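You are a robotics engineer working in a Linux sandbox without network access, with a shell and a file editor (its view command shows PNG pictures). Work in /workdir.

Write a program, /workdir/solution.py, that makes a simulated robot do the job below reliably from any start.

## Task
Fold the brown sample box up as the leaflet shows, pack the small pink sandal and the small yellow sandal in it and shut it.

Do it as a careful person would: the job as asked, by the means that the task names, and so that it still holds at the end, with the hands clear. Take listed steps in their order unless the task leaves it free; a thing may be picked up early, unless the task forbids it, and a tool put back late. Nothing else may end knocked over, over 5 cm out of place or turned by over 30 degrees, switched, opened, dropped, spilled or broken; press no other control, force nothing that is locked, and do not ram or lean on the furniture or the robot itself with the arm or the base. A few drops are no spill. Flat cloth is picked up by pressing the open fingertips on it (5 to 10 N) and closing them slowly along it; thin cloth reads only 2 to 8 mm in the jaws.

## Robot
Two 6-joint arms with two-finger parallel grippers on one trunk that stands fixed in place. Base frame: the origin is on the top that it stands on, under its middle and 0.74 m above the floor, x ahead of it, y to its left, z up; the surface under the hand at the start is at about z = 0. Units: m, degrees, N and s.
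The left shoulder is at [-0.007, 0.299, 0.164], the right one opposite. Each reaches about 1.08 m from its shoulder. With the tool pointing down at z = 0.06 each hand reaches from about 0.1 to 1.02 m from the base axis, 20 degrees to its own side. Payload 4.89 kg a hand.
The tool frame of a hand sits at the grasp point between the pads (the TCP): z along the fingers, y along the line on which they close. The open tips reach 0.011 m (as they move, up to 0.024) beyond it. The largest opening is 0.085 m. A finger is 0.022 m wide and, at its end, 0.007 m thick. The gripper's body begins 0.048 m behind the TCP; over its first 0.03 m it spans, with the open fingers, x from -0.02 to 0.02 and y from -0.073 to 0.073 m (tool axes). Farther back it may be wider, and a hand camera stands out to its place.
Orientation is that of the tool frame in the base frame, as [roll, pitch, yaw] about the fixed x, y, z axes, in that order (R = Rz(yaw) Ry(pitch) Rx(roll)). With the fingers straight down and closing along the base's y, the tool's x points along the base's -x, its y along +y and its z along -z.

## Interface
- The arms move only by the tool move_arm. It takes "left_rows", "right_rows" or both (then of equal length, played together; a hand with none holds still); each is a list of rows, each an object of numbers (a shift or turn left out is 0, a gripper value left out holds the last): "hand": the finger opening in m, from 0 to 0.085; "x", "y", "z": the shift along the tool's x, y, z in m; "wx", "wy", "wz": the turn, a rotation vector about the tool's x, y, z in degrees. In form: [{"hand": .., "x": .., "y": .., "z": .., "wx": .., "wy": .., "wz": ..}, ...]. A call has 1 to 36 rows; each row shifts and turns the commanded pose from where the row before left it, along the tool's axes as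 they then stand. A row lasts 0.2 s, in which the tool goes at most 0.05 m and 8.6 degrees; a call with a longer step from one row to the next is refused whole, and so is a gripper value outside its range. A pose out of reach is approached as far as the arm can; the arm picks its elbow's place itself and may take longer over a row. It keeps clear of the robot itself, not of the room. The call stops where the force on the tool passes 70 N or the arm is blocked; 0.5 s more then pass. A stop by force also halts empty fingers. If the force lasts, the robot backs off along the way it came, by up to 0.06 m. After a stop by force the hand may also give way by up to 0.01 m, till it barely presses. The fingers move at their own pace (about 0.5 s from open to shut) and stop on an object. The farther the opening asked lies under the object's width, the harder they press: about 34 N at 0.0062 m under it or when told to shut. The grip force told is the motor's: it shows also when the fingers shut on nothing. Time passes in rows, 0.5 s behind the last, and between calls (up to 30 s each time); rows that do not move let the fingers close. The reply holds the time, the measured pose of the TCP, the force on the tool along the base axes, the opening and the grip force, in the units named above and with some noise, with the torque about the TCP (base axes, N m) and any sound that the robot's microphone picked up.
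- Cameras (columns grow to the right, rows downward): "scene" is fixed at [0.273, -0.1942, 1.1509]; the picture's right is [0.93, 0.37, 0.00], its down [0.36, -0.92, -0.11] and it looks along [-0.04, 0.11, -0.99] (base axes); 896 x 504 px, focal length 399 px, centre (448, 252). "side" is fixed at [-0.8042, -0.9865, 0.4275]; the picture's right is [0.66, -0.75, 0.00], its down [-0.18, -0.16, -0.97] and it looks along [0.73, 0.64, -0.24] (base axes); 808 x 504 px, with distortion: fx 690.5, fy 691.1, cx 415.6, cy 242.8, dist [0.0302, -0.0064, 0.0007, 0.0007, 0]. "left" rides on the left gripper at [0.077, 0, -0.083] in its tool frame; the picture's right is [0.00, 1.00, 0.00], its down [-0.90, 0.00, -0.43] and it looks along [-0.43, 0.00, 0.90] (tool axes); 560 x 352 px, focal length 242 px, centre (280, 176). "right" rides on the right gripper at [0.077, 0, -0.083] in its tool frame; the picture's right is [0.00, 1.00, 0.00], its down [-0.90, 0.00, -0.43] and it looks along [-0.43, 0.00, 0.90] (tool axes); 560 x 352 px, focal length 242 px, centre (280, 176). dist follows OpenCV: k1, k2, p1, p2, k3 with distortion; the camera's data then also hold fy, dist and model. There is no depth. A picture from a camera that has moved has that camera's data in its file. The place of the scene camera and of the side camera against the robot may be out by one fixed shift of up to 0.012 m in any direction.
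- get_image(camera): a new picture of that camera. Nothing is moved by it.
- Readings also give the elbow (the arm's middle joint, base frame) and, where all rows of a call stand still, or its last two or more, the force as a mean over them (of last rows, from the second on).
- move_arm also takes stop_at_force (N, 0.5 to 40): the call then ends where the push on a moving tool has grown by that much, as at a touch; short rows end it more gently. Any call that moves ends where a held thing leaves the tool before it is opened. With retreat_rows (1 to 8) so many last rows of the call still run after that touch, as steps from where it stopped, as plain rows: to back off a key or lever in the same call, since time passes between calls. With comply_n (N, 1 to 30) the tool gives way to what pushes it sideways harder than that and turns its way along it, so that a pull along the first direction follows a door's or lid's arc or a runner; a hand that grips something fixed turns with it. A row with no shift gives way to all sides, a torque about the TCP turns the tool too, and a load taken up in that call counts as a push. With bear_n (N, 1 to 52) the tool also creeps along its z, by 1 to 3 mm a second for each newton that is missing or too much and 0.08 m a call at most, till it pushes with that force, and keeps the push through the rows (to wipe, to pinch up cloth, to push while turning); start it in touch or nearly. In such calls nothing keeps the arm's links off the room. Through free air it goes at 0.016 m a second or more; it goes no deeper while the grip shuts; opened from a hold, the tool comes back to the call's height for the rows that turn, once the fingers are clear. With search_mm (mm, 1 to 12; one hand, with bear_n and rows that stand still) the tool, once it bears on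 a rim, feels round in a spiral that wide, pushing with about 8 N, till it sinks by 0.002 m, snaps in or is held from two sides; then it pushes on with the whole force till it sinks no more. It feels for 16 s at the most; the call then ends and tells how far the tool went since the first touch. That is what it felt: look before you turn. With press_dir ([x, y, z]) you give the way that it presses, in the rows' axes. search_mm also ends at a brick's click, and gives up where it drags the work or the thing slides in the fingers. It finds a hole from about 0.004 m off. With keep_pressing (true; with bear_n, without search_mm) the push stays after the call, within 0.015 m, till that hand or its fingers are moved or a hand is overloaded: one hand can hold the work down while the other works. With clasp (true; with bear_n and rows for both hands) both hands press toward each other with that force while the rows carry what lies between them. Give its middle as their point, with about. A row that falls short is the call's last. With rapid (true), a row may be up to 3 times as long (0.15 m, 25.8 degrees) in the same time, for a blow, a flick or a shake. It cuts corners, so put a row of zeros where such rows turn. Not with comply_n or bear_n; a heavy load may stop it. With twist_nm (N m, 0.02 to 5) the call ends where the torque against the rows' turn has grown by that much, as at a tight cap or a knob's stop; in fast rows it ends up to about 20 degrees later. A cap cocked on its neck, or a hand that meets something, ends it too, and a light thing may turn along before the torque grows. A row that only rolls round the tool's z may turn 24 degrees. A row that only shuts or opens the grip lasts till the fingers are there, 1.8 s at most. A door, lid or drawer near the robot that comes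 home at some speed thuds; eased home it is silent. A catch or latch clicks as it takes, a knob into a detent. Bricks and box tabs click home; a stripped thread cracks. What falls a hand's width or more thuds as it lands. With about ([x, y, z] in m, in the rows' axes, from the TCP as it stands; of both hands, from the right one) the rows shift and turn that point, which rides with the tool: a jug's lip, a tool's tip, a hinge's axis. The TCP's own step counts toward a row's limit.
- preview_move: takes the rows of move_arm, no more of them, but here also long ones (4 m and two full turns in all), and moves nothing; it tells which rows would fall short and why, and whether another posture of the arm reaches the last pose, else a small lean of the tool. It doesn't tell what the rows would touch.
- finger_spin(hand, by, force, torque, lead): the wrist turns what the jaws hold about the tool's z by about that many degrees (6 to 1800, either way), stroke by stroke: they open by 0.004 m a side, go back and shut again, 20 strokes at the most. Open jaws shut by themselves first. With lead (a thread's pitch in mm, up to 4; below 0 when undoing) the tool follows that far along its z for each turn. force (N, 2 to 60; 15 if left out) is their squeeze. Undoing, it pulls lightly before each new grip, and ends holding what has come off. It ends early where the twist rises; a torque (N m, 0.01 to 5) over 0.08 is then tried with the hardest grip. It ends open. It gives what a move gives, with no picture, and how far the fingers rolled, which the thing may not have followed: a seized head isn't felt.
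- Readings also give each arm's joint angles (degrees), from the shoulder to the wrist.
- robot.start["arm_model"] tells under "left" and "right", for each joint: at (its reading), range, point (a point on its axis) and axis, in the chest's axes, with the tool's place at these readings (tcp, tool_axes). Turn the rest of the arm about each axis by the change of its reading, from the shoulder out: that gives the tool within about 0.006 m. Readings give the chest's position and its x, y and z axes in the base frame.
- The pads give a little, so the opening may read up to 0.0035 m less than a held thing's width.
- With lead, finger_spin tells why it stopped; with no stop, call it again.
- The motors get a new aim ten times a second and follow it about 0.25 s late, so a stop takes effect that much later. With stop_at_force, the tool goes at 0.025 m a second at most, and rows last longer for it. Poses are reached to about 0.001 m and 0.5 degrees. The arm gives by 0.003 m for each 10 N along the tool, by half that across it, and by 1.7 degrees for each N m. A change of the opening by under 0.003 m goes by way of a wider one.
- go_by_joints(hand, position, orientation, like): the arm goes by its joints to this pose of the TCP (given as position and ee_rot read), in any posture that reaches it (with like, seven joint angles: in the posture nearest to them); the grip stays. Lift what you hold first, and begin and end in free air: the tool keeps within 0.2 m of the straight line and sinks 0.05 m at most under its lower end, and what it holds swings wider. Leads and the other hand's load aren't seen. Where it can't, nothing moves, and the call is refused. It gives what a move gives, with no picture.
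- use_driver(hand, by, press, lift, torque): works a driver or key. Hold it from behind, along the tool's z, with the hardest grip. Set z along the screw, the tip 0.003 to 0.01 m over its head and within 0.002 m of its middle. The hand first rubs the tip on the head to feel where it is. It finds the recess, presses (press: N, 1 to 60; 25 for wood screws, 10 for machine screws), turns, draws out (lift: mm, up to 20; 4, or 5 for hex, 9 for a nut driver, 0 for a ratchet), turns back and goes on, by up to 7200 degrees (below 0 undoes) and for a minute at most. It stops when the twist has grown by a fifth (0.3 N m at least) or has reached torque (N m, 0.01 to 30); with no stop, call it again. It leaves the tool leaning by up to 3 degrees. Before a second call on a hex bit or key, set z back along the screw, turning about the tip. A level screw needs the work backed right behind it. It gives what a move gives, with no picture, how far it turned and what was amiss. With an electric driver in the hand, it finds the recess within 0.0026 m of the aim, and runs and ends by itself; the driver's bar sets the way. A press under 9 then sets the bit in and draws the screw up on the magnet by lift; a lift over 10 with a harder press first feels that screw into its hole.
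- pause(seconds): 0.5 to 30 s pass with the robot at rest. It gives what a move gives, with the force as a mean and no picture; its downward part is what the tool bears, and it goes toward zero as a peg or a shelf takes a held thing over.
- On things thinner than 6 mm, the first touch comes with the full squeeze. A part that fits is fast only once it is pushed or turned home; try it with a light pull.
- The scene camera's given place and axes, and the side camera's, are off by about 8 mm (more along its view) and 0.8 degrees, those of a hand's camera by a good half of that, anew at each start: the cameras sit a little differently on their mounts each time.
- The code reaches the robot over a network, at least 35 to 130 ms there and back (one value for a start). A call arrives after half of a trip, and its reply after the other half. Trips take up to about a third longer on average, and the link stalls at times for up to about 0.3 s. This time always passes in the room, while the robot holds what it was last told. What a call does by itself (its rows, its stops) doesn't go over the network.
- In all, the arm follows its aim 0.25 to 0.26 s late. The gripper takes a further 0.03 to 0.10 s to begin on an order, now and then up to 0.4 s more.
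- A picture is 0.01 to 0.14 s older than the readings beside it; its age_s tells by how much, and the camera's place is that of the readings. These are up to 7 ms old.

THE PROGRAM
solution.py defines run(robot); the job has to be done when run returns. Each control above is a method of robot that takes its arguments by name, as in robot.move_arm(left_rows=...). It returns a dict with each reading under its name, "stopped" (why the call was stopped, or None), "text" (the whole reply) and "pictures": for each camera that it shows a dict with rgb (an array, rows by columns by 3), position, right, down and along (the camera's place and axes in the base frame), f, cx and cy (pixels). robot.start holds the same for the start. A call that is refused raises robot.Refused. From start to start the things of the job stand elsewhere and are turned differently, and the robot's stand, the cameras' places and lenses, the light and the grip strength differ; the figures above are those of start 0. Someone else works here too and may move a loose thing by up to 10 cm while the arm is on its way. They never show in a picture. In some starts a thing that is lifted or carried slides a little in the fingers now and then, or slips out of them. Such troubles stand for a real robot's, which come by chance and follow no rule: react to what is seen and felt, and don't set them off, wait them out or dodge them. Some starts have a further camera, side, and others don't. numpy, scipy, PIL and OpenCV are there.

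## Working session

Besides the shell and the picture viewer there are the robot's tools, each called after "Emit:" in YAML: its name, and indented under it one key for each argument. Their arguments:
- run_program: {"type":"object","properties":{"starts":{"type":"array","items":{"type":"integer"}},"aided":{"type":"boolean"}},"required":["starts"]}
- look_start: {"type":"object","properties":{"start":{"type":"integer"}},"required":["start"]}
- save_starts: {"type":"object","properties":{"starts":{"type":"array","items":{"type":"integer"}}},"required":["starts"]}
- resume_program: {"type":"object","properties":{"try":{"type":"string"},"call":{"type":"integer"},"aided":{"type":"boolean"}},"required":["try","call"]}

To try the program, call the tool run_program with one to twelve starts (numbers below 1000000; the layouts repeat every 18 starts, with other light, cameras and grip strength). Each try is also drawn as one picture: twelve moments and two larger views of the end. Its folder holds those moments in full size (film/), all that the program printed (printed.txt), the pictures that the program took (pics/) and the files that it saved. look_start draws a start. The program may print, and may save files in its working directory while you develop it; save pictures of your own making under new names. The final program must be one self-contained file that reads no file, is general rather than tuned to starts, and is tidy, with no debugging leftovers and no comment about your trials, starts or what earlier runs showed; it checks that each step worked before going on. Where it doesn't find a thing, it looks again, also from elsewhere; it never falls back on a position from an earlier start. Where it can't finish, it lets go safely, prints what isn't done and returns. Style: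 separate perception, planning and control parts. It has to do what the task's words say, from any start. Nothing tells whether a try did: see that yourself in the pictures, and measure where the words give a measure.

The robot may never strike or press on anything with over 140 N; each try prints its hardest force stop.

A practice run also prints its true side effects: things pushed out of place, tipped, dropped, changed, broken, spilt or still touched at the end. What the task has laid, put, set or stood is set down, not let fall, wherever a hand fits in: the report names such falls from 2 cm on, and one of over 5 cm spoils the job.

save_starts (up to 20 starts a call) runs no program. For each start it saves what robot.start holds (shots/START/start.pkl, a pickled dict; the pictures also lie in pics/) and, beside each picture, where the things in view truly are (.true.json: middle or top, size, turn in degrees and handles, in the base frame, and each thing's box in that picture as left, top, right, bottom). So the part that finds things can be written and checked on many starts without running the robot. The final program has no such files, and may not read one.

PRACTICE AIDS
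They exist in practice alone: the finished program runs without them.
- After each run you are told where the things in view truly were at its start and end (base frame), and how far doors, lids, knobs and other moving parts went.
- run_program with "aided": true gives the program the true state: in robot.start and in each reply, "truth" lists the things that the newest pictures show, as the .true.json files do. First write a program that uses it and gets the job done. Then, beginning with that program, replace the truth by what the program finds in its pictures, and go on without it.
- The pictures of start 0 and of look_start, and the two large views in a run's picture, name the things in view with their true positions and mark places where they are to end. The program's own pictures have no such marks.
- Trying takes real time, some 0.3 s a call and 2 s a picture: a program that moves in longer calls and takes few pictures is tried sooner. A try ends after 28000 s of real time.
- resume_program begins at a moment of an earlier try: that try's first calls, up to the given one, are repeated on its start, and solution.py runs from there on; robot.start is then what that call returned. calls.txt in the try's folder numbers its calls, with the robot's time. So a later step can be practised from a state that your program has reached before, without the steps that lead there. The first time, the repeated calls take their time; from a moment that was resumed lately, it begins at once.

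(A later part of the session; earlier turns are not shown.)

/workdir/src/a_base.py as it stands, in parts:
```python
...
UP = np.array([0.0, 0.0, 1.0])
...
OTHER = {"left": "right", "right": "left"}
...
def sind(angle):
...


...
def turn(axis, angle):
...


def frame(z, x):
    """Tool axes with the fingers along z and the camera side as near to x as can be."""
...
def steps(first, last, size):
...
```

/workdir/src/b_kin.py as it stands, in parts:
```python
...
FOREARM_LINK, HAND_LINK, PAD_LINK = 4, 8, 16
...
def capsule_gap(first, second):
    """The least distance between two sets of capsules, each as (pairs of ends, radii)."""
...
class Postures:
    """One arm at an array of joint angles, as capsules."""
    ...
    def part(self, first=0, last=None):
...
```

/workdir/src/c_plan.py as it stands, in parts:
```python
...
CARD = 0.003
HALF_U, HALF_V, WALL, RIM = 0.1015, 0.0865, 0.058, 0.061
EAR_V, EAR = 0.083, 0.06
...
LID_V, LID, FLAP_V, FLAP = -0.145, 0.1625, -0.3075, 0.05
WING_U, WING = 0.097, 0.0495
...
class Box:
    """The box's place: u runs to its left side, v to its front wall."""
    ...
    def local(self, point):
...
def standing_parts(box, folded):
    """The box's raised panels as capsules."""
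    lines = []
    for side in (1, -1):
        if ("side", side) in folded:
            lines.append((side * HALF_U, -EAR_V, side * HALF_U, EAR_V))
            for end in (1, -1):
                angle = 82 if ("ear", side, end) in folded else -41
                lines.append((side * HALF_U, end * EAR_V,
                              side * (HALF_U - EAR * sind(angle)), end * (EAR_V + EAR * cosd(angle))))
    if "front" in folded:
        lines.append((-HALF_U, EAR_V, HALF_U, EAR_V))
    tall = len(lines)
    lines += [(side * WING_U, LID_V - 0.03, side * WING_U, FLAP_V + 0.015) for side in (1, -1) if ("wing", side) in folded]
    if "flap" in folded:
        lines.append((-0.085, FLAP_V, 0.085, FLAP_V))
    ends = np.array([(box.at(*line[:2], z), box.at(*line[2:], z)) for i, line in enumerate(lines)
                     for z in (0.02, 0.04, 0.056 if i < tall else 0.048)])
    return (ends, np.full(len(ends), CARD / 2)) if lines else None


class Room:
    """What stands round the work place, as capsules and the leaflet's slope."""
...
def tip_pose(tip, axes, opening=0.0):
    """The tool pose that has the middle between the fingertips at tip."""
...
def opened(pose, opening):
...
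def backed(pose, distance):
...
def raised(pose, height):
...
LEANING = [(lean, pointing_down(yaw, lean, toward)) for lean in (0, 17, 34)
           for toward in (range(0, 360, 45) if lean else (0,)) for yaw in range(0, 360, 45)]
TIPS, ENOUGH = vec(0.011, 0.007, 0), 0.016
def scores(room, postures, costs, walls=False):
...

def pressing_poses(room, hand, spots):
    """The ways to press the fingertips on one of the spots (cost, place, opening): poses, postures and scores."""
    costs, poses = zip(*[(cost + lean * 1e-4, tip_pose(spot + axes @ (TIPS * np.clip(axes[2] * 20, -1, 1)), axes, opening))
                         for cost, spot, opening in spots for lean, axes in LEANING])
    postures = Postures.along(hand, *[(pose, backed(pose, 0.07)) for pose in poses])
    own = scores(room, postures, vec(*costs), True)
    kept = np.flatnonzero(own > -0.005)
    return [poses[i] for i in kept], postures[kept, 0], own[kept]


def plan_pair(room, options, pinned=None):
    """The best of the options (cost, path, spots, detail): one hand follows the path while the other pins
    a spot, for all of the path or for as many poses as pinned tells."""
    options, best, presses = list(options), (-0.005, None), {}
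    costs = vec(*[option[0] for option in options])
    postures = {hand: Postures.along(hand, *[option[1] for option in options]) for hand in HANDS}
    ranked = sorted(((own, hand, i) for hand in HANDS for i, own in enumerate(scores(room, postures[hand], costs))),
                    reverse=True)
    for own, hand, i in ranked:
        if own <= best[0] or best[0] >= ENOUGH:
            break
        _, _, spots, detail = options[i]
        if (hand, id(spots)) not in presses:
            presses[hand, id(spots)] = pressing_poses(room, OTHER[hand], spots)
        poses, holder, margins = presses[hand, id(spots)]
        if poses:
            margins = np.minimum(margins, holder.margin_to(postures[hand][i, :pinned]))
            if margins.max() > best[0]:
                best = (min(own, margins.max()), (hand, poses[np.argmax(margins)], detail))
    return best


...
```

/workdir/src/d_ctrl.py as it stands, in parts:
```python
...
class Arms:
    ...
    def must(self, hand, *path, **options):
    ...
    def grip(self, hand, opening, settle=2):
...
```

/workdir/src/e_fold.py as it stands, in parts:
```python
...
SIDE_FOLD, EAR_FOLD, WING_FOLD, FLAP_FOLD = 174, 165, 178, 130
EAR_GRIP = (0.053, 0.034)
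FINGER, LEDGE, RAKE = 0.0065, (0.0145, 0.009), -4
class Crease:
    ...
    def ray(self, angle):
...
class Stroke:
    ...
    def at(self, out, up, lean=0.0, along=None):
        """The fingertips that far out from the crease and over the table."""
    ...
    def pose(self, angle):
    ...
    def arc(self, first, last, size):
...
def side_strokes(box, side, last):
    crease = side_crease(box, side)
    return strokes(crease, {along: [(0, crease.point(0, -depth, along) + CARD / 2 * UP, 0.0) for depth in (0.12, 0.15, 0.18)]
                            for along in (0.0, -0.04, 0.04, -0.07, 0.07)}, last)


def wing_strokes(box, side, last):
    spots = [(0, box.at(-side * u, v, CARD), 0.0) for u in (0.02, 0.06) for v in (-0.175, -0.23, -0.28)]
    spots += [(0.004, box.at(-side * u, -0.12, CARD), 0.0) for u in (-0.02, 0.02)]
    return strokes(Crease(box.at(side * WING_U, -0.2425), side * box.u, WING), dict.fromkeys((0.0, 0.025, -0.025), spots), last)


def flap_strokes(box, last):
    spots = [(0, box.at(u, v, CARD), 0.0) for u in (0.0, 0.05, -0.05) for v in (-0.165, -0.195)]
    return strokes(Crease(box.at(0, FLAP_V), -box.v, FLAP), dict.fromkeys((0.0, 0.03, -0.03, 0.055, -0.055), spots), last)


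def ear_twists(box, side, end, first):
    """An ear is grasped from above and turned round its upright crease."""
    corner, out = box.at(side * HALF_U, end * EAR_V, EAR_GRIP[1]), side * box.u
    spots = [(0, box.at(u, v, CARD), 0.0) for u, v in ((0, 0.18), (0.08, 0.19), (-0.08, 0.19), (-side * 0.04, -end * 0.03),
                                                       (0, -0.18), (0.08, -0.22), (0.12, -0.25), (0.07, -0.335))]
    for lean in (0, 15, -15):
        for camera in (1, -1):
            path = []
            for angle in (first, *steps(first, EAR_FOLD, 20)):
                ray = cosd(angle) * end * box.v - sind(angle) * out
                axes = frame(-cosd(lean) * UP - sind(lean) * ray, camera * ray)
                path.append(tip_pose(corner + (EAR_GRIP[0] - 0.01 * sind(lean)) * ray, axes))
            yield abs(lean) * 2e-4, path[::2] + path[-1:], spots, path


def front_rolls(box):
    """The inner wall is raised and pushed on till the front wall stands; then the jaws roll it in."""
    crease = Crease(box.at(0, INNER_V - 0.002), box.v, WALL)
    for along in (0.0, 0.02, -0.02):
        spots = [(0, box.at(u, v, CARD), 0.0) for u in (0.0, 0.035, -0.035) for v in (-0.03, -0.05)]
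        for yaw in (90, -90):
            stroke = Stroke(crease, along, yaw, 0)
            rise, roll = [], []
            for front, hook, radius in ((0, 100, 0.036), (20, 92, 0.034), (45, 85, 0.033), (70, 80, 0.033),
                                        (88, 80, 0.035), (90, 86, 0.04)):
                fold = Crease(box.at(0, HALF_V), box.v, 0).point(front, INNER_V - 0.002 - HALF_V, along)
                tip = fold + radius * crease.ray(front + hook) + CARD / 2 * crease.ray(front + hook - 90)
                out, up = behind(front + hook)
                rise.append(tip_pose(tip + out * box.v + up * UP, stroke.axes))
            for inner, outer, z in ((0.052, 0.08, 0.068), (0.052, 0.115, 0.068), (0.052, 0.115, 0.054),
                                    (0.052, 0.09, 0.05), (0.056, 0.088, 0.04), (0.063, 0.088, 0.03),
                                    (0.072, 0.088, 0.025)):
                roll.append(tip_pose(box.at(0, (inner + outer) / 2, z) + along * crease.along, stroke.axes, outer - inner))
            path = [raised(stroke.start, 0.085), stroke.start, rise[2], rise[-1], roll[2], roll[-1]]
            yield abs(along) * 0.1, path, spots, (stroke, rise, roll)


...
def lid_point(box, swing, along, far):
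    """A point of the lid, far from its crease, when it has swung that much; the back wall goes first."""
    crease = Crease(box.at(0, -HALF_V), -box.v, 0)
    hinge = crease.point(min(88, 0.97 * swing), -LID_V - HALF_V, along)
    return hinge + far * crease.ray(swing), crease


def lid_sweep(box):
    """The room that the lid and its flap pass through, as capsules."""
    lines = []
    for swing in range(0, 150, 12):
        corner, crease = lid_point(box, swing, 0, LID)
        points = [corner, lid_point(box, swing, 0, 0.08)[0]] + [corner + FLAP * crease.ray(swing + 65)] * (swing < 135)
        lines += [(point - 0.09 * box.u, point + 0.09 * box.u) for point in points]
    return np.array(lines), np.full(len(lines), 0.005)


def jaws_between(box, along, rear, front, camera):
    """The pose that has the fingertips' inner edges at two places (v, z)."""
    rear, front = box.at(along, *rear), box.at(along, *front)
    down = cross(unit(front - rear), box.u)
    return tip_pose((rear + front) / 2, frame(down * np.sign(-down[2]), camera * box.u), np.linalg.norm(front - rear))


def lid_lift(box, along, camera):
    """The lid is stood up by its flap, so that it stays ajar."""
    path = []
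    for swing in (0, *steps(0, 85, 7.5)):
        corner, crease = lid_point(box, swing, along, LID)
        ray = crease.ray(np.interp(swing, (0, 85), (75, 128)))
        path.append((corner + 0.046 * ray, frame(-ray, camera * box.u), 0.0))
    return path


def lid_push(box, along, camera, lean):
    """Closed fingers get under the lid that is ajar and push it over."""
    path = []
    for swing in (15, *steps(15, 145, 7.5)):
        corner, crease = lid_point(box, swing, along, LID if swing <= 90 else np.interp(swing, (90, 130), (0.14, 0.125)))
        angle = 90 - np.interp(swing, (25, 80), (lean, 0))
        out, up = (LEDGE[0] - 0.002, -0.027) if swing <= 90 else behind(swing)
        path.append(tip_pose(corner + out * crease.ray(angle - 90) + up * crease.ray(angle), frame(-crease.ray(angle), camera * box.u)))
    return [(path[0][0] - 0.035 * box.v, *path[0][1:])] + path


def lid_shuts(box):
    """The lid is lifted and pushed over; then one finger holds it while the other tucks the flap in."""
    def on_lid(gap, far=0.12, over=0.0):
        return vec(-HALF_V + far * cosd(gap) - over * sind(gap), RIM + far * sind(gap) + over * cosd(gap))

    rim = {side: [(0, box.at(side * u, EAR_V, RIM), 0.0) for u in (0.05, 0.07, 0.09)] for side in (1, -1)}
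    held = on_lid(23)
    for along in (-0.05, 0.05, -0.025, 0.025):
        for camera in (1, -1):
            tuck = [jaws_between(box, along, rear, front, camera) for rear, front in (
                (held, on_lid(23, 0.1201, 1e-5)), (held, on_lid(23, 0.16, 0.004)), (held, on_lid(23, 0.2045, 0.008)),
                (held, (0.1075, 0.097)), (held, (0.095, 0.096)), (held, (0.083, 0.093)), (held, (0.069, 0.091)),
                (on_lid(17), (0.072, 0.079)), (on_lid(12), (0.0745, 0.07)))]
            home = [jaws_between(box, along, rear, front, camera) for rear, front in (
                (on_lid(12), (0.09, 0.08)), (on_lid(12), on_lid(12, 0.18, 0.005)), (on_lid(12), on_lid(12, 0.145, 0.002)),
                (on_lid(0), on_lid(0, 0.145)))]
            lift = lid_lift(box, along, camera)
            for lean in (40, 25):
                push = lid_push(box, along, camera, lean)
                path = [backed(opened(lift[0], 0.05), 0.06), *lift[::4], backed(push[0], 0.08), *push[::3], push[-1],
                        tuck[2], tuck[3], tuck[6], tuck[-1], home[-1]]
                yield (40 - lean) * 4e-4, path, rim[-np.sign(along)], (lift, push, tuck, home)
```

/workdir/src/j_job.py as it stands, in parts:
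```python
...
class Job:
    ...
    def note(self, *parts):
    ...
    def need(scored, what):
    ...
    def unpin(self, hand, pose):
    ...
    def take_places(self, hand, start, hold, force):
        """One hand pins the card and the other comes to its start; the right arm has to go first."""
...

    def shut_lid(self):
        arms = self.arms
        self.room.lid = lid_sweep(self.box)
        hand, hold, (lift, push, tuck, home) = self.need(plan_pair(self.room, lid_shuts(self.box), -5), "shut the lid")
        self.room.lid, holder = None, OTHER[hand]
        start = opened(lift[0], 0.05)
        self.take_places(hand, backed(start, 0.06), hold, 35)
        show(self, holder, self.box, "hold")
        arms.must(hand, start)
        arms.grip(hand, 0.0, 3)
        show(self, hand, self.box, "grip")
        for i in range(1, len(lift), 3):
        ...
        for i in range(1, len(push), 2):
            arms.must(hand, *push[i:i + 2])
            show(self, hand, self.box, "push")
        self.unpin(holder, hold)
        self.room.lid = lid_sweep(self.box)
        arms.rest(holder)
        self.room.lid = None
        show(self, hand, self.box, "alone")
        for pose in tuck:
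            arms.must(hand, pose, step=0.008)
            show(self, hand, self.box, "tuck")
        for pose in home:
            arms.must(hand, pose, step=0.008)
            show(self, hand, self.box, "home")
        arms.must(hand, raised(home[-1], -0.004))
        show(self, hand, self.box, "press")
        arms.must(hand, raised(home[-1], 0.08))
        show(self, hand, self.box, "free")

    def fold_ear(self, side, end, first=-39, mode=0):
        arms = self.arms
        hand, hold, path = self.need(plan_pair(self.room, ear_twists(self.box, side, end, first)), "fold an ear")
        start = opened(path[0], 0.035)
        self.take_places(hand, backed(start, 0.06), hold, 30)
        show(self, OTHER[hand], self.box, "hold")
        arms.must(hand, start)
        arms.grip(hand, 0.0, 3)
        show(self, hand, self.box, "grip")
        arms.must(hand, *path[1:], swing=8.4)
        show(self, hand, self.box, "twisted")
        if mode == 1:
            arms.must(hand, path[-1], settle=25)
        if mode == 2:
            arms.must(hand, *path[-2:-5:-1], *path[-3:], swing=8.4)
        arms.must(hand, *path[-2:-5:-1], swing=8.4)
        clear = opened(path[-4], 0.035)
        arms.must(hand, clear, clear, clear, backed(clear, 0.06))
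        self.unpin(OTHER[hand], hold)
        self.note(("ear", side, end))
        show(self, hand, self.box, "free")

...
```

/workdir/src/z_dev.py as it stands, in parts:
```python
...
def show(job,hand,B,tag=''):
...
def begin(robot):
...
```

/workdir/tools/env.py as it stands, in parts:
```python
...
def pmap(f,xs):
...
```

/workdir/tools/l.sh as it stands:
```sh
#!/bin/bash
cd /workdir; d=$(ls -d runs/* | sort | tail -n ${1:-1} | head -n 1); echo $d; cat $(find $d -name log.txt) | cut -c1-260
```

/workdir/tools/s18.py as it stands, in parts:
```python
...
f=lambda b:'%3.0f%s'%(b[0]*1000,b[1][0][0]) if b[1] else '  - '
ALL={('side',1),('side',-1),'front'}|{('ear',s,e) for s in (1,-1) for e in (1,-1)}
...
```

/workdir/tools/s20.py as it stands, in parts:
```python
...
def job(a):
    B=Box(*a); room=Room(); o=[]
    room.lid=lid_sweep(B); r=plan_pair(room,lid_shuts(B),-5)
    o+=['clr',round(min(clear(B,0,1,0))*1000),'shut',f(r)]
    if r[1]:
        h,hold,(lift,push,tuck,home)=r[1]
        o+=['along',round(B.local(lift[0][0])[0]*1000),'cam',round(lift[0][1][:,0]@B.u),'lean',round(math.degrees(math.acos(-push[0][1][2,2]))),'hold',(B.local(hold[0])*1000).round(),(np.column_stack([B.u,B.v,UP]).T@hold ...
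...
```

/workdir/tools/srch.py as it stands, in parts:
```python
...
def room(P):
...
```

```bash
cd /workdir; python3 - <<'E'
p='src/e_fold.py'; s=open(p).read()
a=s.index('def jaws_between'); b=s.index('def lid_lift(')
s=s[:a]+s[b:]
a=s.index('def lid_shuts')
s=s[:a]+'''def lid_shuts(box):
    """The lid is lifted by its flap and pushed over; the front wall is pinned till the lid is past its top."""
    rim = {side: [(0, box.at(side * u, EAR_V, RIM), 0.0) for u in (0.05, 0.07, 0.09)] for side in (1, -1)}
    for along in (-0.05, 0.05, -0.025, 0.025):
        for camera in (1, -1):
            lift = lid_lift(box, along, camera)
            for lean in (40, 25):
                push = lid_push(box, along, camera, lean)
                path = [backed(opened(lift[0], 0.05), 0.06), *lift[::4], backed(push[0], 0.08), *push[::3], push[-1]]
                yield (40 - lean) * 4e-4, path, rim[-np.sign(along)], (lift, push[:18], push[18:])
'''
s=s.replace("steps(15, 145, 7.5)","steps(15, 180, 7.5)").replace("min(88, 0.97 * swing)","min(90, 0.97 * swing)").replace("(0.14, 0.125)","(0.14, 0.12)")
s=s.replace("for swing in range(0, 150, 12):","for swing in range(0, 140, 12):").replace("[corner + FLAP * crease.ray(swing + 65)] * (swing < 135)","[corner + FLAP * crease.ray(swing + 90)]")
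s=s.replace("np.interp(swing, (0, 85), (75, 128))","np.interp(swing, (0, 85), (85, 140))")
open(p,'w').write(s)
p='src/j_job.py'; s=open(p).read()
s=s.replace("(lift, push, tuck, home) = self.need(plan_pair(self.room, lid_shuts(self.box), -5)","(lift, push, home) = self.need(plan_pair(self.room, lid_shuts(self.box), -2)")
a=s.index('        for pose in tuck:'); b=s.index('    def fold_ear')
s=s[:a]+'''        for pose in home:
            arms.must(hand, pose, step=0.008)
            show(self, hand, self.box, "home")
        arms.must(hand, raised(home[-1], -0.004))
        show(self, hand, self.box, "press")
        arms.must(hand, raised(home[-1], 0.04))
        show(self, hand, self.box, "free")
        arms.must(hand, raised(home[-1], 0.004), raised(home[-1], -0.004))
        self.robot.pause(seconds=20)
        arms.must(hand, raised(home[-1], 0.04))
        show(self, hand, self.box, "free")

'''+s[b:]
open(p,'w').write(s)
E
sed -i 's/lid_shuts(B),-5)/lid_shuts(B),-2)/; s/(lift,push,tuck,home)/(lift,push,home)/' tools/s20.py; python3 tools/s20.py "[(0.19,-0.13,37)]"; python3 tools/s19.py "[(0.191,-0.129,37)]" 2>&1 | tail -1
cat > exp/x17.py <<'E'
def run(robot):
    spy,job,a,see=begin(robot); B=see(*ALL,'front',('wing',1),('wing',-1))
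    hand,hold,st=job.need(plan_pair(job.room,flap_strokes(B,178)),'flap'); job.note('flap')
    job.take_places(hand,raised(st.start,0.085),hold,30)
    a.must(hand,st.start,*st.arc(50,153,7),*st.arc(153,178,4),settle=12); show(job,hand,B,'deep')
    a.must(hand,*st.arc(178,50,12),raised(st.pose(50),0.07)); job.unpin(OTHER[hand],hold); see()
    job.shut_lid(); see()
E
tools/b.sh exp/x17.py 056 225
```

```text
(0.19, -0.13, 37) clr 31 shut  11r along -50 cam -1 lean 40 hold [69. 87. 87.] [[-0.1, 0.8, -0.6], [0.1, -0.6, -0.8]] arm-lid 46
NameError: name 'lid_lifts' is not defined
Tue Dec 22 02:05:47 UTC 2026
```

Emit:
resume_program:
  try: "056_start0"
  call: 225
  aided: true

```text
start 0: the program ran to its end; ended at 607 s after 47 calls; force stops 0; side effects: sample box lid is still touched; picture: runs/057_start0/film.png
truly, at the start (base frame, m): brown sample box middle [0.153, -0.208, 0.002], turned -178.0 degrees; small pink sandal middle [0.058, 0.243, 0.015], turned 25.0 degrees; brown sample box inside top [0.153, -0.21, 0.003], turned -178.0 degrees; small yellow sandal middle [0.193, 0.066, 0.015], turned -149.0 degrees; box leaflet middle [0.609, -0.33, 0.133], turned -93.0 degrees; grey t-shirt middle [0.43, -0.019, 0.047]; folded teal t-shirt middle [0.467, -0.724, 0.029], turned -89.0 degrees; folded teal t-shirt middle [0.484, -0.719, 0.009], turned -91.0 degrees; brown sample box left lid wing middle [0.28, -0.434, 0.002], turned to 0.0 degrees (shut 90.0, open 0.0); jewel stud middle [0.438, 0.234, 0.022], turned 0.0 degrees; brown sample box left back ear middle [0.287, -0.317, 0.002], turned to 0.0 degrees (shut 90.0, open 0.0); low glitter strap middle [0.524, 0.302, 0.025], turned 0.0 degrees; tall silver strap middle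 [0.47, 0.302, 0.034], turned 0.0 degrees; brown sample box left front ear middle [0.28, -0.092, 0.002], turned to -0.0 degrees (shut 90.0, open 0.0)
truly, at the end (base frame, m): brown sample box middle [0.177, -0.116, 0.002], turned -148.0 degrees; small pink sandal middle [0.058, 0.243, 0.015], turned 25.0 degrees; brown sample box inside top [0.178, -0.117, 0.003], turned -148.0 degrees; small yellow sandal middle [0.103, 0.168, 0.015], turned -169.0 degrees; brown sample box lid middle [0.185, -0.128, 0.089], turned to 72.9 degrees (shut 90.0, open 0.0); brown sample box right lid wing middle [0.098, -0.17, 0.069], turned to 92.7 degrees (shut 90.0, open 0.0); brown sample box lid flap middle [0.133, -0.046, 0.131], turned to -9.1 degrees (shut 90.0, open 0.0); brown sample box right side middle [0.091, -0.17, 0.031], turned to 89.4 degrees (shut 90.0, open 0.0); brown sample box wall top middle [0.132, -0.045, 0.06], turned to 89.2 degrees (shut 90.0, open 0.0); brown sample box right front ear middle [0.071, -0.084, 0.031], turned to 89.6 degrees (shut 90.0, open 0.0); brown sample box inner wall middle [0.134, -0.048, 0.031], turned to 90.1 degrees (shut 90.0, open 0.0); brown sample box right back ear middle [0.16, -0.225, 0.031], turned to 89.3 degrees (shut 90.0, open 0.0); brown sample box front wall middle [0.13, -0.042, 0.031], turned to 89.5 degrees (shut 90.0, open 0.0); brown sample box back wall middle [0.224, -0.19, 0.031], turned to 85.9 degrees (shut 90.0, open 0.0); brown sample box left lid wing middle [0.26, -0.067, 0.069], turned to 91.8 degrees (shut 90.0, open 0.0); brown sample box left front ear middle [0.193, -0.006, 0.03], turned to 89.6 degrees (shut 90.0, open 0.0)
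truly, parts that move: brown sample box left lid wing turns from 90 (shut) to 0 (open) degrees: 0 at the start, 0 to 172 on the way, 91.8 at the end; brown sample box left back ear turns from 90 (shut) to 0 (open) degrees: 0 at the start, -39 to 160.8 on the way, 94 at the end; brown sample box left front ear turns from 90 (shut) to 0 (open) degrees: -0 at the start, -38.9 to 161.4 on the way, 89.6 at the end; brown sample box right side turns from 90 (shut) to 0 (open) degrees: 87.7 at the start, 85.5 to 90.9 on the way, 89.4 at the end; brown sample box right front ear turns from 90 (shut) to 0 (open) degrees: -39.9 at the start, -39.9 to 159.8 on the way, 89.6 at the end; brown sample box right back ear turns from 90 (shut) to 0 (open) degrees: -40 at the start, -40 to 159.7 on the way, 89.3 at the end; brown sample box front wall turns from 90 (shut) to 0 (open) degrees: 0.1 at the start, -2.4 to 90.5 on the way, 89.5 at the end; brown sample box back wall turns from 90 (shut) to 0 (open) degrees: -0 at the start, -3.8 to 90.4 on the way, 85.9 at the end
```

```bash
cd /workdir; tools/l.sh | cut -c1-230
```

```text
runs/057_start0
SEE #225 [ 0.191 -0.129  0.   ] 37.0 t 0 fw=90 iw=98 lbe=94 lfe=90 llw=92 ls=90 rbe=87 rfe=90 rs=89 wt=81
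deep #233 r aim [  30. -270.   26.] err [-1.3 -0.4  6.3] F [-2.  -0.2 17.1] w 0.0 box [-1. -1.  2.] 0  iw=98 lbe=94 llw=92 ls=90 lf=172 rbe=87 rlw=93 rs=89 wt=81
SEE #235 [ 0.19 -0.13  0.  ] 37.0 t 540.9 iw=98 lbe=94 llw=92 ls=90 lf=99 rbe=87 rlw=93 rs=89 wt=81
hold #241 l aim [88. 78. 71.] err [ 0.1  1.5 15.1] F [-0.1  3.7 35.5] w 0.0 box [0. 0. 2.] 0  fw=90 iw=96 lbe=94 lfe=90 llw=92 ls=90 lf=99 rfe=91 rlw=93 rs=89 wt=83
grip #243 r aim [ -50. -312.   47.] err [0.9 0.  1.6] F [-0.3 -1.5  0.4] w 3.2 box [0. 0. 2.] 0  fw=90 iw=94 lbe=94 lfe=90 llw=92 ls=90 lf=85 rfe=91 rlw=93 wt=86
up #244 r aim [ -50. -286.  126.] err [1.6 0.1 0. ] F [-0.7 -1.4 -1.2] w 3.1 box [ 1. -1.  2.] 0  fw=90 iw=92 lbe=94 lfe=90 llw=92 ls=90 lid=10 lf=75 rfe=91 rlw=93 rs=89 wt=87
up #245 r aim [ -50. -233.  192.] err [ 0.5  0.5 -1. ] F [-0.3 -2.1  0.6] w 3.1 box [0. 0. 2.] 0  fw=90 iw=91 lbe=94 lfe=90 llw=92 ls=90 lid=12 lf=68 rfe=90 rlw=93 rs=89 wt=89
up #246 r aim [ -50. -159.  236.] err [ 1.   0.9 -0.4] F [-1.6 -3.2  2.8] w 3.1 box [0. 0. 2.] 0  bw=53 fw=90 iw=90 lbe=94 lfe=90 llw=92 ls=90 lid=14 lf=60 rfe=90 rlw=93 wt=90
up #247 r aim [-50. -73. 251.] err [1.4 2.6 0.1] F [-3.7 -1.6  7. ] w 3.1 box [0. 0. 2.] 0  bw=76 fw=90 iw=90 lbe=94 lfe=90 llw=92 ls=90 lid=12 lf=53 rfe=90 rlw=93 wt=90
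ajar #249 r aim [ -50. -277.  186.] err [ 1.1  0.7 -3.1] F [-0.2 -0.2 -0.3] w 50.3 box [0. 0. 2.] 0  fw=90 iw=90 lbe=94 lfe=90 llw=92 ls=90 lid=-1 lf=80 rfe=90 rlw=93 rs=89 wt=90
behind #250 r aim [ -50. -343.   48.] err [-0.   3.9 -2.4] F [0.  1.  0.8] w 0.3 box [0. 0. 2.] 0  fw=90 iw=90 lbe=94 lfe=90 llw=92 ls=90 lid=-1 lf=80 rfe=90 rlw=93 rs=89 wt=90
push #251 r aim [ -50. -299.   75.] err [ 0.1  2.1 -2.9] F [ 0.1  0.6 -0.3] w 0.3 box [0. 0. 2.] -1  bw=23 fw=90 iw=90 lbe=94 lfe=90 llw=92 ls=90 lf=80 rfe=90 rlw=93 wt=90
push #252 r aim [ -50. -272.  126.] err [ 0.9  2.9 -2. ] F [ 0.4 -0.6 -0.7] w 0.3 box [0. 0. 2.] 0  bw=36 fw=90 iw=90 lbe=94 lfe=90 llw=92 ls=90 lid=2 lf=80 rfe=90 rlw=94 wt=90
push #253 r aim [ -50. -233.  169.] err [ 1.3  3.4 -0.9] F [-0.1 -0.3  0.4] w 0.3 box [0. 0. 2.] 0  bw=49 fw=90 iw=90 lbe=94 lfe=90 llw=92 ls=90 lid=5 lf=80 rfe=90 rlw=106 wt=90
push #254 r aim [ -50. -185.  200.] err [ 0.8  2.8 -2. ] F [-0.6 -0.5 -0.2] w 0.3 box [0. 0. 2.] 0  fw=90 iw=90 lbe=94 lfe=90 llw=92 ls=90 lid=7 lf=80 rbe=88 rfe=90 rlw=96 wt=90
push #255 r aim [ -50. -130.  217.] err [ 0.4  3.1 -1. ] F [-0.6 -1.1  0.2] w 0.3 box [0. 0. 2.] -1  fw=90 iw=90 lbe=94 lfe=90 llw=92 ls=90 lid=9 lf=80 rbe=89 rfe=90 rlw=93 wt=90
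push #256 r aim [-50. -83. 210.] err [1.  0.6 0.8] F [ 0.3  0.6 -0.6] w 0.3 box [0. 0. 2.] -1  fw=90 iw=90 lbe=94 lfe=90 llw=92 ls=90 lid=9 lf=80 rbe=90 rfe=90 rlw=93 wt=90
push #257 r aim [-50. -52. 194.] err [ 0.6  0.1 -0.2] F [ 0.2 -0.5 -0.1] w 0.3 box [0. 0. 2.] -1  fw=90 iw=90 lbe=94 lfe=90 llw=92 ls=90 lid=21 lf=81 rbe=90 rfe=90 rlw=93 wt=90
push #258 r aim [-50. -24. 175.] err [ 0.4  1.6 -0.9] F [-0.6  0.4  1.3] w 0.3 box [0. 0. 2.] -1  bw=90 fw=90 iw=90 lfe=90 llw=92 ls=90 lid=37 lf=81 rbe=90 rlw=93 rs=89 wt=90
push #259 r aim [-50. -12. 165.] err [ 1.1  0.7 -0.3] F [-2.  -1.   0.6] w 0.3 box [-1.  1.  2.] -1  bw=90 fw=90 iw=90 lfe=90 llw=92 ls=90 lid=44 lf=81 rbe=90 rlw=93 rs=89 wt=90
alone #261 r aim [-50. -12. 165.] err [ 1.2  0.8 -0.4] F [ 0.5 -0.9  0.8] w 0.3 box [-1.  4.  2.] -2  bw=90 fw=90 iw=90 lbe=94 llw=92 lid=43 lf=81 rbe=90 rfe=90 rlw=93 rs=89 wt=90
home #262 r aim [-50.   0. 155.] err [-2.1  2.2 -0.8] F [ 0.1 -0.4  0.7] w 0.3 box [-4. 13.  2.] -4  bw=90 fw=90 iw=90 lbe=94 llw=92 lid=48 lf=81 rbe=90 rfe=90 rlw=93 rs=89 wt=90
home #263 r aim [-50.  11. 144.] err [-2.   1.8  0.6] F [ 0.4 -0.3  0.9] w 0.3 box [-4. 18.  2.] -4  bw=90 fw=90 iw=90 lbe=94 llw=92 lid=54 lf=81 rbe=90 rfe=90 rlw=93 rs=89 wt=90
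home #264 r aim [-50.  18. 130.] err [-2.3  2.7 -0.6] F [0.5 0.3 1.7] w 0.3 box [-3. 19.  2.] -4  bw=90 fw=90 iw=90 lbe=94 llw=92 lid=63 lf=81 rbe=90 rfe=90 rlw=93 rs=89 wt=90
home #265 r aim [-50.  23. 115.] err [-1.3  1.9 -1.4] F [-0.8  1.1  0.7] w 0.3 box [-3. 19.  2.] -5  bw=90 fw=90 iw=90 lfe=90 llw=92 lid=72 lf=81 rbe=90 rfe=90 rlw=93 rs=89 wt=90
home #266 r aim [-50.  26. 100.] err [-1.1  2.2 -0.4] F [ 1.  -0.8  2.3] w 0.3 box [-3. 19.  2.] -5  bw=90 fw=90 iw=90 lfe=90 llw=92 lid=81 lf=67 rbe=90 rfe=90 rlw=93 rs=89 wt=90
home #267 r aim [-50.  27.  84.] err [-0.3  2.3  3.5] F [-4.  -1.  15.2] w 0.3 box [-3. 20.  2.] -5  bw=90 fw=90 iw=90 lfe=90 llw=92 lid=88 lf=17 rbe=90 rfe=90 rlw=93 rs=89 wt=89
press #268 r aim [-50.  27.  80.] err [-0.3  2.4  6. ] F [-5.9 -2.5 21.2] w 0.3 box [-3. 20.  2.] -5  bw=90 fw=90 iw=90 lfe=90 llw=92 lid=89 lf=1 rbe=90 rfe=90 rlw=93 rs=89 wt=89
free #269 r aim [-50.  27. 124.] err [-0.4  2.5 -1.3] F [ 0.1 -0.2  0.9] w 0.3 box [-3. 20.  2.] -5  bw=87 fw=90 iw=90 lfe=90 llw=92 lid=72 lf=34 rbe=89 rfe=90 rlw=93 rs=89 wt=89
free #272 r aim [-50.  27. 124.] err [0.8 2.8 0.7] F [0.5 0.1 0.2] w 0.3 box [-2. 19.  2.] -5  bw=86 fw=90 iw=90 lfe=90 llw=92 lid=73 lf=-9 rbe=89 rfe=90 rlw=93 rs=89 wt=89
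SEE #272 [ 0.177 -0.116  0.   ] 32.0 t 606.8 bw=86 fw=90 iw=90 lfe=90 llw=92 lid=73 lf=-9 rbe=89 rfe=90 rlw=93 rs=89 wt=89
```

```bash
cd /workdir; python3 - <<'E'
p='src/c_plan.py'; s=open(p).read()
a=s.index('def pressing_poses'); b=s.index('    postures = Postures.along(hand, *[(pose, backed')
s=s[:a]+'''def touching(spot, normal, axes):
    """The pose in which the closed fingertips touch a surface at the spot."""
    return tip_pose(spot + axes @ (TIPS * np.clip(20 * normal @ axes, -1, 1)), axes)


def pins(spots, cost=0.0):
    """The ways (cost, pose) to press the fingertips down on one of the spots."""
    return [(cost + lean * 1e-4, touching(spot, UP, axes)) for spot in spots for lean, axes in LEANING]


def pressing_poses(room, hand, holds):
    """Those of the holds that the hand can take: poses, postures and scores."""
    costs, poses = zip(*holds)
'''+s[b:]
s=s.replace("(cost, path, spots, detail): one hand follows the path while the other pins\n    a spot,","(cost, path, holds, detail): one hand follows the path while the other takes\n    a hold,")
s=s.replace("_, _, spots, detail = options[i]","_, _, holds, detail = options[i]").replace("id(spots)","id(holds)").replace("OTHER[hand], spots)","OTHER[hand], holds)")
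open(p,'w').write(s)
p='src/e_fold.py'; s=open(p).read()
s=s.replace("{along: [(0, crease.point(0, -depth, along) + CARD / 2 * UP, 0.0) for depth in (0.12, 0.15, 0.18)]","{along: pins([crease.point(0, -depth, along) + CARD / 2 * UP for depth in (0.12, 0.15, 0.18)])")
s=s.replace("spots = [(0, box.at(-side * u, v, CARD), 0.0) for u in (0.02, 0.06) for v in (-0.175, -0.23, -0.28)]","spots = pins([box.at(-side * u, v, CARD) for u in (0.02, 0.06) for v in (-0.175, -0.23, -0.28)])")
s=s.replace("spots += [(0.004, box.at(-side * u, -0.12, CARD), 0.0) for u in (-0.02, 0.02)]","spots += pins([box.at(-side * u, -0.12, CARD) for u in (-0.02, 0.02)], 0.004)")
s=s.replace("spots = [(0, box.at(u, v, CARD), 0.0) for u in (0.0, 0.05, -0.05) for v in (-0.165, -0.195)]","spots = pins([box.at(u, v, CARD) for u in (0.0, 0.05, -0.05) for v in (-0.165, -0.195)])")
s=s.replace("""spots = [(0, box.at(u, v, CARD), 0.0) for u, v in ((0, 0.18), (0.08, 0.19), (-0.08, 0.19), (-side * 0.04, -end * 0.03),
                                                       (0, -0.18), (0.08, -0.22), (0.12, -0.25), (0.07, -0.335))]""","""spots = pins([box.at(u, v, CARD) for u, v in ((0, 0.18), (0.08, 0.19), (-0.08, 0.19), (-side * 0.04, -end * 0.03),
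                                                  (0, -0.18), (0.08, -0.22), (0.12, -0.25), (0.07, -0.335))])""")
s=s.replace("""    for along in (0.0, 0.02, -0.02):
        spots = [(0, box.at(u, v, CARD), 0.0) for u in (0.0, 0.035, -0.035) for v in (-0.03, -0.05)]
""","""    spots = pins([box.at(u, v, CARD) for u in (0.0, 0.035, -0.035) for v in (-0.03, -0.05)])
    for along in (0.0, 0.02, -0.02):
""")
s=s.replace("spots","holds").replace("the holds to pin","the ways to pin the card")
a=s.index('def lid_sweep')
s=s[:a]+'''def lid_sweep(box, last):
    """The room that the lid, its wings and its flap pass through, as capsules."""
    lines = []
    for swing in steps(0, last, 12):
        corner, crease = lid_point(box, swing, 0, LID)
        middle, inward = lid_point(box, swing, 0, 0.07)[0], FLAP * crease.ray(swing + 90)
        lines += [(point - 0.09 * box.u, point + 0.09 * box.u) for point in (corner, corner + inward, middle)]
        lines += [(middle + inward + side * WING_U * box.u, corner + inward + side * WING_U * box.u) for side in (1, -1)]
    return np.array(lines), np.full(len(lines), 0.004)


def lid_lifts(box):
    """The lid is taken by a wing and stood up with the back wall, so that both stay ajar."""
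    holds = pins([box.at(u, v, CARD) for u in (0.0, 0.05, -0.05) for v in (0.0, 0.035)])
    for side in (1, -1):
        for first, last in ((55, 140), (55, 125), (70, 135), (90, 135)):
            for camera in (1, -1):
                path = []
                for swing in (0, *steps(0, 90, 7.5)):
                    point, crease = lid_point(box, swing, side * WING_U, 0.1)
                    lean = first + (last - first) * swing / 90
                    path.append((point + 0.033 * crease.ray(swing + 90), frame(-crease.ray(lean), camera * crease.ray(lean + 90)), 0.0))
                yield (90 - last + first) * 1e-4 + (camera < 0) * 0.004, [backed(opened(path[0], 0.04), 0.06), *path[::4]], holds, path


def flap_guides(box, side):
    """Fingertips that pin the front wall and stand out over its inner edge, to guide the flap in."""
    holds = []
    for u in (0.04, 0.055, 0.07):
        for forward in (10, 16):
            for aside in (0, 15, 30):
                axes = turn(box.v, side * aside) @ turn(box.u, -forward) @ frame(-UP, box.v)
                pose = tip_pose(box.at(side * u, GUIDE_V + TIPS[0], RIM + TIPS[1] * sind(aside)), axes)
                holds.append((aside * 1e-4 + (forward - 10) * 4e-4, pose))
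    return holds


def lid_pushes(box):
    """The fingers' narrow side gets behind the lid that is ajar and pushes it over."""
    for side in (1, -1):
        holds = flap_guides(box, -side)
        for along in (0.0, 0.025, 0.05):
            for back, aside in ((0, 0), (15, 0), (30, 0), (0, 20), (15, 20), (30, 20)):
                for camera in (1, -1):
                    axes = turn(box.v, side * aside) @ turn(box.u, back) @ frame(-UP, camera * box.v)
                    path = []
                    for swing in (18, *steps(18, 180, 6)):
                        corner, crease = lid_point(box, swing, side * along, LID)
                        if swing < 90 - back:
                            path.append(touching(corner + 0.035 * axes[:, 2], crease.ray(-back), axes))
                        else:
                            spot = corner - np.interp(swing, (100, 150), (0.035, 0.06)) * crease.ray(swing)
                            path.append(touching(spot + CARD / 2 * crease.ray(swing - 90), crease.ray(swing - 90), axes))
                    path.insert(0, (path[0][0] - 0.03 * box.v, *path[0][1:]))
                    yield (back + aside) * 1e-4 + along * 0.05, [backed(path[0], 0.1), *path[::4]], holds, path
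'''
s=s.replace("EAR_GRIP = (0.053, 0.034)","EAR_GRIP, GUIDE_V = (0.053, 0.034), 0.0745")
open(p,'w').write(s)
p='src/j_job.py'; s=open(p).read()
a=s.index('    def shut_lid'); b=s.index('    def fold_ear')
s=s[:a]+'''    def plan_lid(self, options, last, what):
        self.room.lid = lid_sweep(self.box, last)
        try:
            return self.need(plan_pair(self.room, options), what)
        finally:
            self.room.lid = None

    def lift_lid(self):
        arms = self.arms
        hand, hold, path = self.plan_lid(lid_lifts(self.box), 90, "raise the back wall")
        start = opened(path[0], 0.04)
        self.take_places(hand, backed(start, 0.06), hold, 35)
        show(self, OTHER[hand], self.box, "hold")
        arms.must(hand, start)
        arms.grip(hand, 0.0, 3)
        show(self, hand, self.box, "grip")
        for i in range(1, len(path), 4):
            arms.must(hand, *path[i:i + 4])
            show(self, hand, self.box, "up")
        self.robot.pause(seconds=5)
        arms.must(hand, *path[-2:5:-1])
        clear = opened(path[6], 0.04)
        arms.must(hand, clear, clear, clear, backed(clear, 0.06))
        self.unpin(OTHER[hand], hold)
        self.note("back")
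        show(self, hand, self.box, "free")

    def shut_lid(self):
        arms = self.arms
        hand, hold, path = self.plan_lid(lid_pushes(self.box), 120, "shut the lid")
        holder = OTHER[hand]
        self.take_places(hand, backed(path[0], 0.1), hold, 25)
        show(self, holder, self.box, "hold")
        arms.must(hand, path[0])
        for i in range(1, 19, 3):
            arms.must(hand, *path[i:i + 3])
            show(self, hand, self.box, "push")
        for pose in path[19:-2]:
            arms.must(hand, pose, step=0.008)
            show(self, hand, self.box, "tuck")
            show(self, holder, self.box, "    ")
        position, axes, _ = hold
        away = (position + 0.012 * UP + 0.025 * self.box.v, axes, 0.0)
        arms.must(holder, raised(hold, 0.003), away, backed(away, 0.06))
        show(self, hand, self.box, "alone")
        for pose in path[-2:]:
            arms.must(hand, pose, step=0.008)
            show(self, hand, self.box, "home")
        arms.must(hand, raised(path[-1], -0.004))
        show(self, hand, self.box, "press")
        arms.must(hand, raised(path[-1], 0.02))
        show(self, hand, self.box, "free")
        arms.must(hand, raised(path[-1], 0.004), raised(path[-1], -0.004))
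        self.robot.pause(seconds=20)
        arms.must(hand, raised(path[-1], 0.08))
        show(self, hand, self.box, "free")

'''+s[b:]
open(p,'w').write(s)
p='src/c_plan.py'; s=open(p).read()
s=s.replace("""    tall = len(lines)
""","""    if "back" in folded:
        ajar = [(box.at(u, v, z), box.at(-u, v, z)) for u, v, z in ((0.09, -0.25, 0.13), (0.09, -0.22, 0.17), (0.09, -0.18, 0.085))]
        ajar += [(box.at(u, -0.135, 0.1), box.at(u, -0.2, 0.155)) for u in (WING_U, -WING_U)]
    tall = len(lines)
""").replace("""    return (ends, np.full(len(ends), CARD / 2)) if lines else None""","""    if "back" in folded:
        ends = np.concatenate([ends, ajar])
    return (ends, np.full(len(ends), CARD / 2)) if lines else None""")
open(p,'w').write(s)
E
cat > tools/s20.py <<'E'
import os; os.environ['OPENBLAS_NUM_THREADS']='1'
import sys
exec(open('/workdir/tools/s18.py').read().split("def job")[0])
def job(a):
    B=Box(*a); room=Room(); o=[]; M=np.column_stack([B.u,B.v,UP]).T
    c=round(min(clear(B,0,1,0))*1000)
    if c<0: return a,'clr',c
    room.walls=standing_parts(B,ALL|{('wing',1),('wing',-1),'flap'})
    room.lid=lid_sweep(B,90); r1=plan_pair(room,lid_lifts(B))
    room.lid=lid_sweep(B,120); r=plan_pair(room,lid_pushes(B))
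    o+=['clr',c,'lift',f(r1),r1[1] and round(B.local(r1[1][2][0][0])[0]*1000),'shut',f(r)]
    if r[1]:
        h,hold,push=r[1]
        o+=['end',(B.local(push[-1][0])*1000).round(),(M@push[0][1][:,[0,2]]).T.round(1).tolist(),'hold',(B.local(hold[0])*1000).round(),(M@hold[1][:,2]).round(1).tolist()]
    for r,sw in ((r1,[0,*steps(0,90,7.5)]),(r,[18,18,*steps(18,180,6)])):
        if r[1]:
            m=[]
            for ps,w in zip(r[1][2],sw):
                c,cr=lid_point(B,w,0,LID); pts=[c,lid_point(B,w,0,0.08)[0],c+FLAP*cr.ray(w+90)]
                m.append(capsule_gap(Postures.along(r[1][0],[ps]).part(0,HAND_LINK+2),(np.array([(q-0.1*B.u,q+0.1*B.u) for q in pts]),np.full(3,0.003))).min())
            o+=['arm-lid',round(min(m)*1000)]
    return a,*o
for r in pmap(job,eval(sys.argv[1])): print(*r)
E
time python3 tools/s20.py "[(0.19,-0.13,37)]+[(x,y,a) for x in (0.15,0.175,0.2) for y in (-0.1,-0.13,-0.16,-0.19) for a in (25,35,45,55,65)]" | grep -v "clr -"
```

```text
(0.19, -0.13, 37) clr 31 lift   7r 97 shut   2r end [-25.  16.  86.] [[0.0, -1.0, 0.0], [0.0, 0.0, -1.0]] hold [70. 90. 85.] [-0.0, -0.2, -1.0] arm-lid 0 arm-lid 4
(0.15, -0.1, 35) clr 15 lift   6r 97 shut   2r end [-0. 20. 88.] [[0.0, -1.0, -0.3], [-0.0, 0.3, -1.0]] hold [70. 90. 85.] [0.0, -0.2, -1.0] arm-lid 0 arm-lid 16
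(0.15, -0.1, 45) clr 29 lift   5l 97 shut   2r end [-25.  16.  86.] [[0.0, -1.0, 0.0], [0.0, 0.0, -1.0]] hold [70. 90. 85.] [-0.0, -0.2, -1.0] arm-lid 15 arm-lid 4
(0.15, -0.1, 55) clr 2 lift  11l 97 shut   2r end [-25.  16.  86.] [[0.0, -1.0, 0.0], [0.0, 0.0, -1.0]] hold [70. 90. 85.] [0.0, -0.2, -1.0] arm-lid 15 arm-lid 4
(0.15, -0.13, 45) clr 40 lift   8l 97 shut   2r end [-25.  16.  86.] [[0.0, -1.0, 0.0], [0.0, 0.0, -1.0]] hold [70. 90. 85.] [-0.0, -0.2, -1.0] arm-lid 9 arm-lid 4
(0.15, -0.13, 55) clr 27 lift  14l 97 shut   2r end [-25.  16.  86.] [[0.0, -1.0, 0.0], [0.0, 0.0, -1.0]] hold [70. 90. 85.] [0.0, -0.2, -1.0] arm-lid 0 arm-lid 4
(0.15, -0.16, 45) clr 33 lift   1l 97 shut   2l end [50. 16. 86.] [[-0.0, 1.0, 0.0], [0.0, 0.0, -1.0]] hold [-70.  90.  85.] [-0.0, -0.2, -1.0] arm-lid 9 arm-lid 4
(0.15, -0.16, 55) clr 39 lift   8l 97 shut   2r end [-0. 20. 88.] [[0.0, -1.0, -0.3], [0.0, 0.3, -1.0]] hold [70. 90. 85.] [0.0, -0.2, -1.0] arm-lid 0 arm-lid 8
(0.15, -0.16, 65) clr 21 lift  11l 97 shut   2l end [27. 16. 87.] [[0.0, 1.0, -0.0], [-0.3, -0.0, -0.9]] hold [-70.  90.  85.] [0.0, -0.2, -1.0] arm-lid 0 arm-lid 0
(0.15, -0.19, 45) clr 28 lift  -0r 97 shut   2r end [-25.  16.  86.] [[0.0, -1.0, 0.0], [0.0, 0.0, -1.0]] hold [70. 90. 85.] [-0.0, -0.2, -1.0] arm-lid 0 arm-lid 0
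(0.15, -0.19, 55) clr 39 lift   2l 97 shut   2r end [ 0. 20. 88.] [[0.0, -1.0, -0.3], [0.0, 0.3, -1.0]] hold [70. 90. 85.] [0.0, -0.2, -1.0] arm-lid 9 arm-lid -30
(0.15, -0.19, 65) clr 27 lift  -3l 97 shut   2r end [ 0. 16. 86.] [[-0.0, -1.0, 0.0], [0.0, 0.0, -1.0]] hold [70. 90. 85.] [0.0, -0.2, -1.0] arm-lid 0 arm-lid 4
(0.175, -0.1, 35) clr 28 lift  10r 97 shut   2r end [-25.  16.  86.] [[0.0, -1.0, 0.0], [0.0, 0.0, -1.0]] hold [70. 90. 85.] [0.0, -0.2, -1.0] arm-lid 0 arm-lid 4
(0.175, -0.1, 45) clr 13 lift  11l 97 shut   2r end [-25.  16.  86.] [[0.0, -1.0, 0.0], [0.0, 0.0, -1.0]] hold [70. 90. 85.] [-0.0, -0.2, -1.0] arm-lid 9 arm-lid 4
(0.175, -0.13, 35) clr 22 lift  10r 97 shut   2r end [-25.  16.  86.] [[0.0, -1.0, 0.0], [0.0, 0.0, -1.0]] hold [70. 90. 85.] [0.0, -0.2, -1.0] arm-lid 0 arm-lid 4
(0.175, -0.13, 45) clr 31 lift  12l 97 shut   2r end [-25.  16.  86.] [[0.0, -1.0, 0.0], [0.0, 0.0, -1.0]] hold [70. 90. 85.] [-0.0, -0.2, -1.0] arm-lid 9 arm-lid 4
(0.175, -0.13, 55) clr 12 lift  14l 97 shut   2r end [-25.  16.  86.] [[0.0, -1.0, 0.0], [0.0, 0.0, -1.0]] hold [70. 90. 85.] [0.0, -0.2, -1.0] arm-lid 0 arm-lid 4
(0.175, -0.16, 35) clr 15 lift   5l 97 shut   2l end [52. 16. 87.] [[-0.0, 1.0, 0.0], [-0.3, -0.0, -0.9]] hold [-70.  90.  85.] [0.0, -0.2, -1.0] arm-lid 9 arm-lid 0
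(0.175, -0.16, 45) clr 35 lift   5l 97 shut   2r end [-25.  16.  86.] [[0.0, -1.0, 0.0], [0.0, 0.0, -1.0]] hold [70. 90. 85.] [-0.0, -0.2, -1.0] arm-lid 9 arm-lid 4
(0.175, -0.16, 55) clr 14 lift   9l 97 shut   2r end [-25.  16.  86.] [[0.0, -1.0, 0.0], [0.0, 0.0, -1.0]] hold [70. 90. 85.] [0.0, -0.2, -1.0] arm-lid 9 arm-lid 4
(0.175, -0.16, 65) clr 2 lift  10l 97 shut   2r end [-25.  20.  88.] [[0.0, 1.0, 0.3], [-0.0, 0.3, -1.0]] hold [70. 90. 85.] [0.0, -0.2, -1.0] arm-lid 0 arm-lid 16
(0.175, -0.19, 35) clr 16 lift  -1r 97 shut   2r end [-25.  16.  86.] [[0.0, -1.0, 0.0], [0.0, 0.0, -1.0]] hold [70. 90. 85.] [0.0, -0.2, -1.0] arm-lid 0 arm-lid 4
(0.175, -0.19, 45) clr 28 lift   3l 97 shut   2l end [27. 16. 87.] [[-0.0, 1.0, 0.0], [-0.3, 0.0, -0.9]] hold [-70.  90.  85.] [-0.0, -0.2, -1.0] arm-lid 9 arm-lid 0
(0.175, -0.19, 55) clr 14 lift   0l 97 shut   2r end [-25.  16.  86.] [[0.0, -1.0, 0.0], [0.0, 0.0, -1.0]] hold [70. 90. 85.] [0.0, -0.2, -1.0] arm-lid 9 arm-lid 4
(0.175, -0.19, 65) clr 2 lift  -3l 97 shut   2l end [ 2. 20. 89.] [[0.1, 1.0, 0.2], [-0.3, 0.3, -0.9]] hold [-70.  90.  85.] [0.0, -0.2, -1.0] arm-lid 9 arm-lid 9
(0.2, -0.1, 25) clr 15 lift  12r 97 shut   2r end [25. 16. 86.] [[-0.0, -1.0, 0.0], [0.0, 0.0, -1.0]] hold [-70.  90.  85.] [-0.0, -0.2, -1.0] arm-lid 0 arm-lid 4
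(0.2, -0.1, 35) clr 7 lift  10r 97 shut   2r end [-25.  16.  86.] [[0.0, -1.0, 0.0], [0.0, 0.0, -1.0]] hold [70. 90. 85.] [0.0, -0.2, -1.0] arm-lid 0 arm-lid 4
(0.2, -0.13, 25) clr 8 lift  12r 97 shut   2r end [25. 16. 86.] [[-0.0, -1.0, 0.0], [0.0, 0.0, -1.0]] hold [-70.  90.  85.] [-0.0, -0.2, -1.0] arm-lid 0 arm-lid 4
(0.2, -0.13, 35) clr 24 lift  10r 97 shut   2r end [ 0. 20. 88.] [[0.0, -1.0, -0.3], [-0.0, 0.3, -1.0]] hold [-70.  90.  85.] [0.0, -0.2, -1.0] arm-lid 0 arm-lid 16
(0.2, -0.13, 45) clr 10 lift  12l 97 shut   2r end [25. 20. 88.] [[-0.0, 1.0, 0.3], [0.0, 0.3, -1.0]] hold [-70.  90.  85.] [-0.0, -0.2, -1.0] arm-lid 9 arm-lid 16
(0.2, -0.16, 35) clr 40 lift  10l 97 shut   2r end [ 0. 20. 88.] [[0.0, -1.0, -0.3], [-0.0, 0.3, -1.0]] hold [-70.  90.  85.] [0.0, -0.2, -1.0] arm-lid 9 arm-lid 16
(0.2, -0.16, 45) clr 10 lift  10l 97 shut   2l end [27. 16. 87.] [[-0.0, 1.0, 0.0], [-0.3, 0.0, -0.9]] hold [-70.  90.  85.] [-0.0, -0.2, -1.0] arm-lid 9 arm-lid 0
(0.2, -0.19, 35) clr 16 lift   1r 97 shut   2r end [ 0. 20. 88.] [[0.0, -1.0, -0.3], [-0.0, 0.3, -1.0]] hold [70. 90. 85.] [0.0, -0.2, -1.0] arm-lid 9 arm-lid -2
(0.2, -0.19, 45) clr 10 lift   8l 97 shut   2r end [-0. 20. 88.] [[0.0, -1.0, -0.3], [0.0, 0.3, -1.0]] hold [70. 90. 85.] [-0.0, -0.2, -1.0] arm-lid 9 arm-lid 1
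real	0m14.985s
user	0m20.121s
sys	0m6.453s
```

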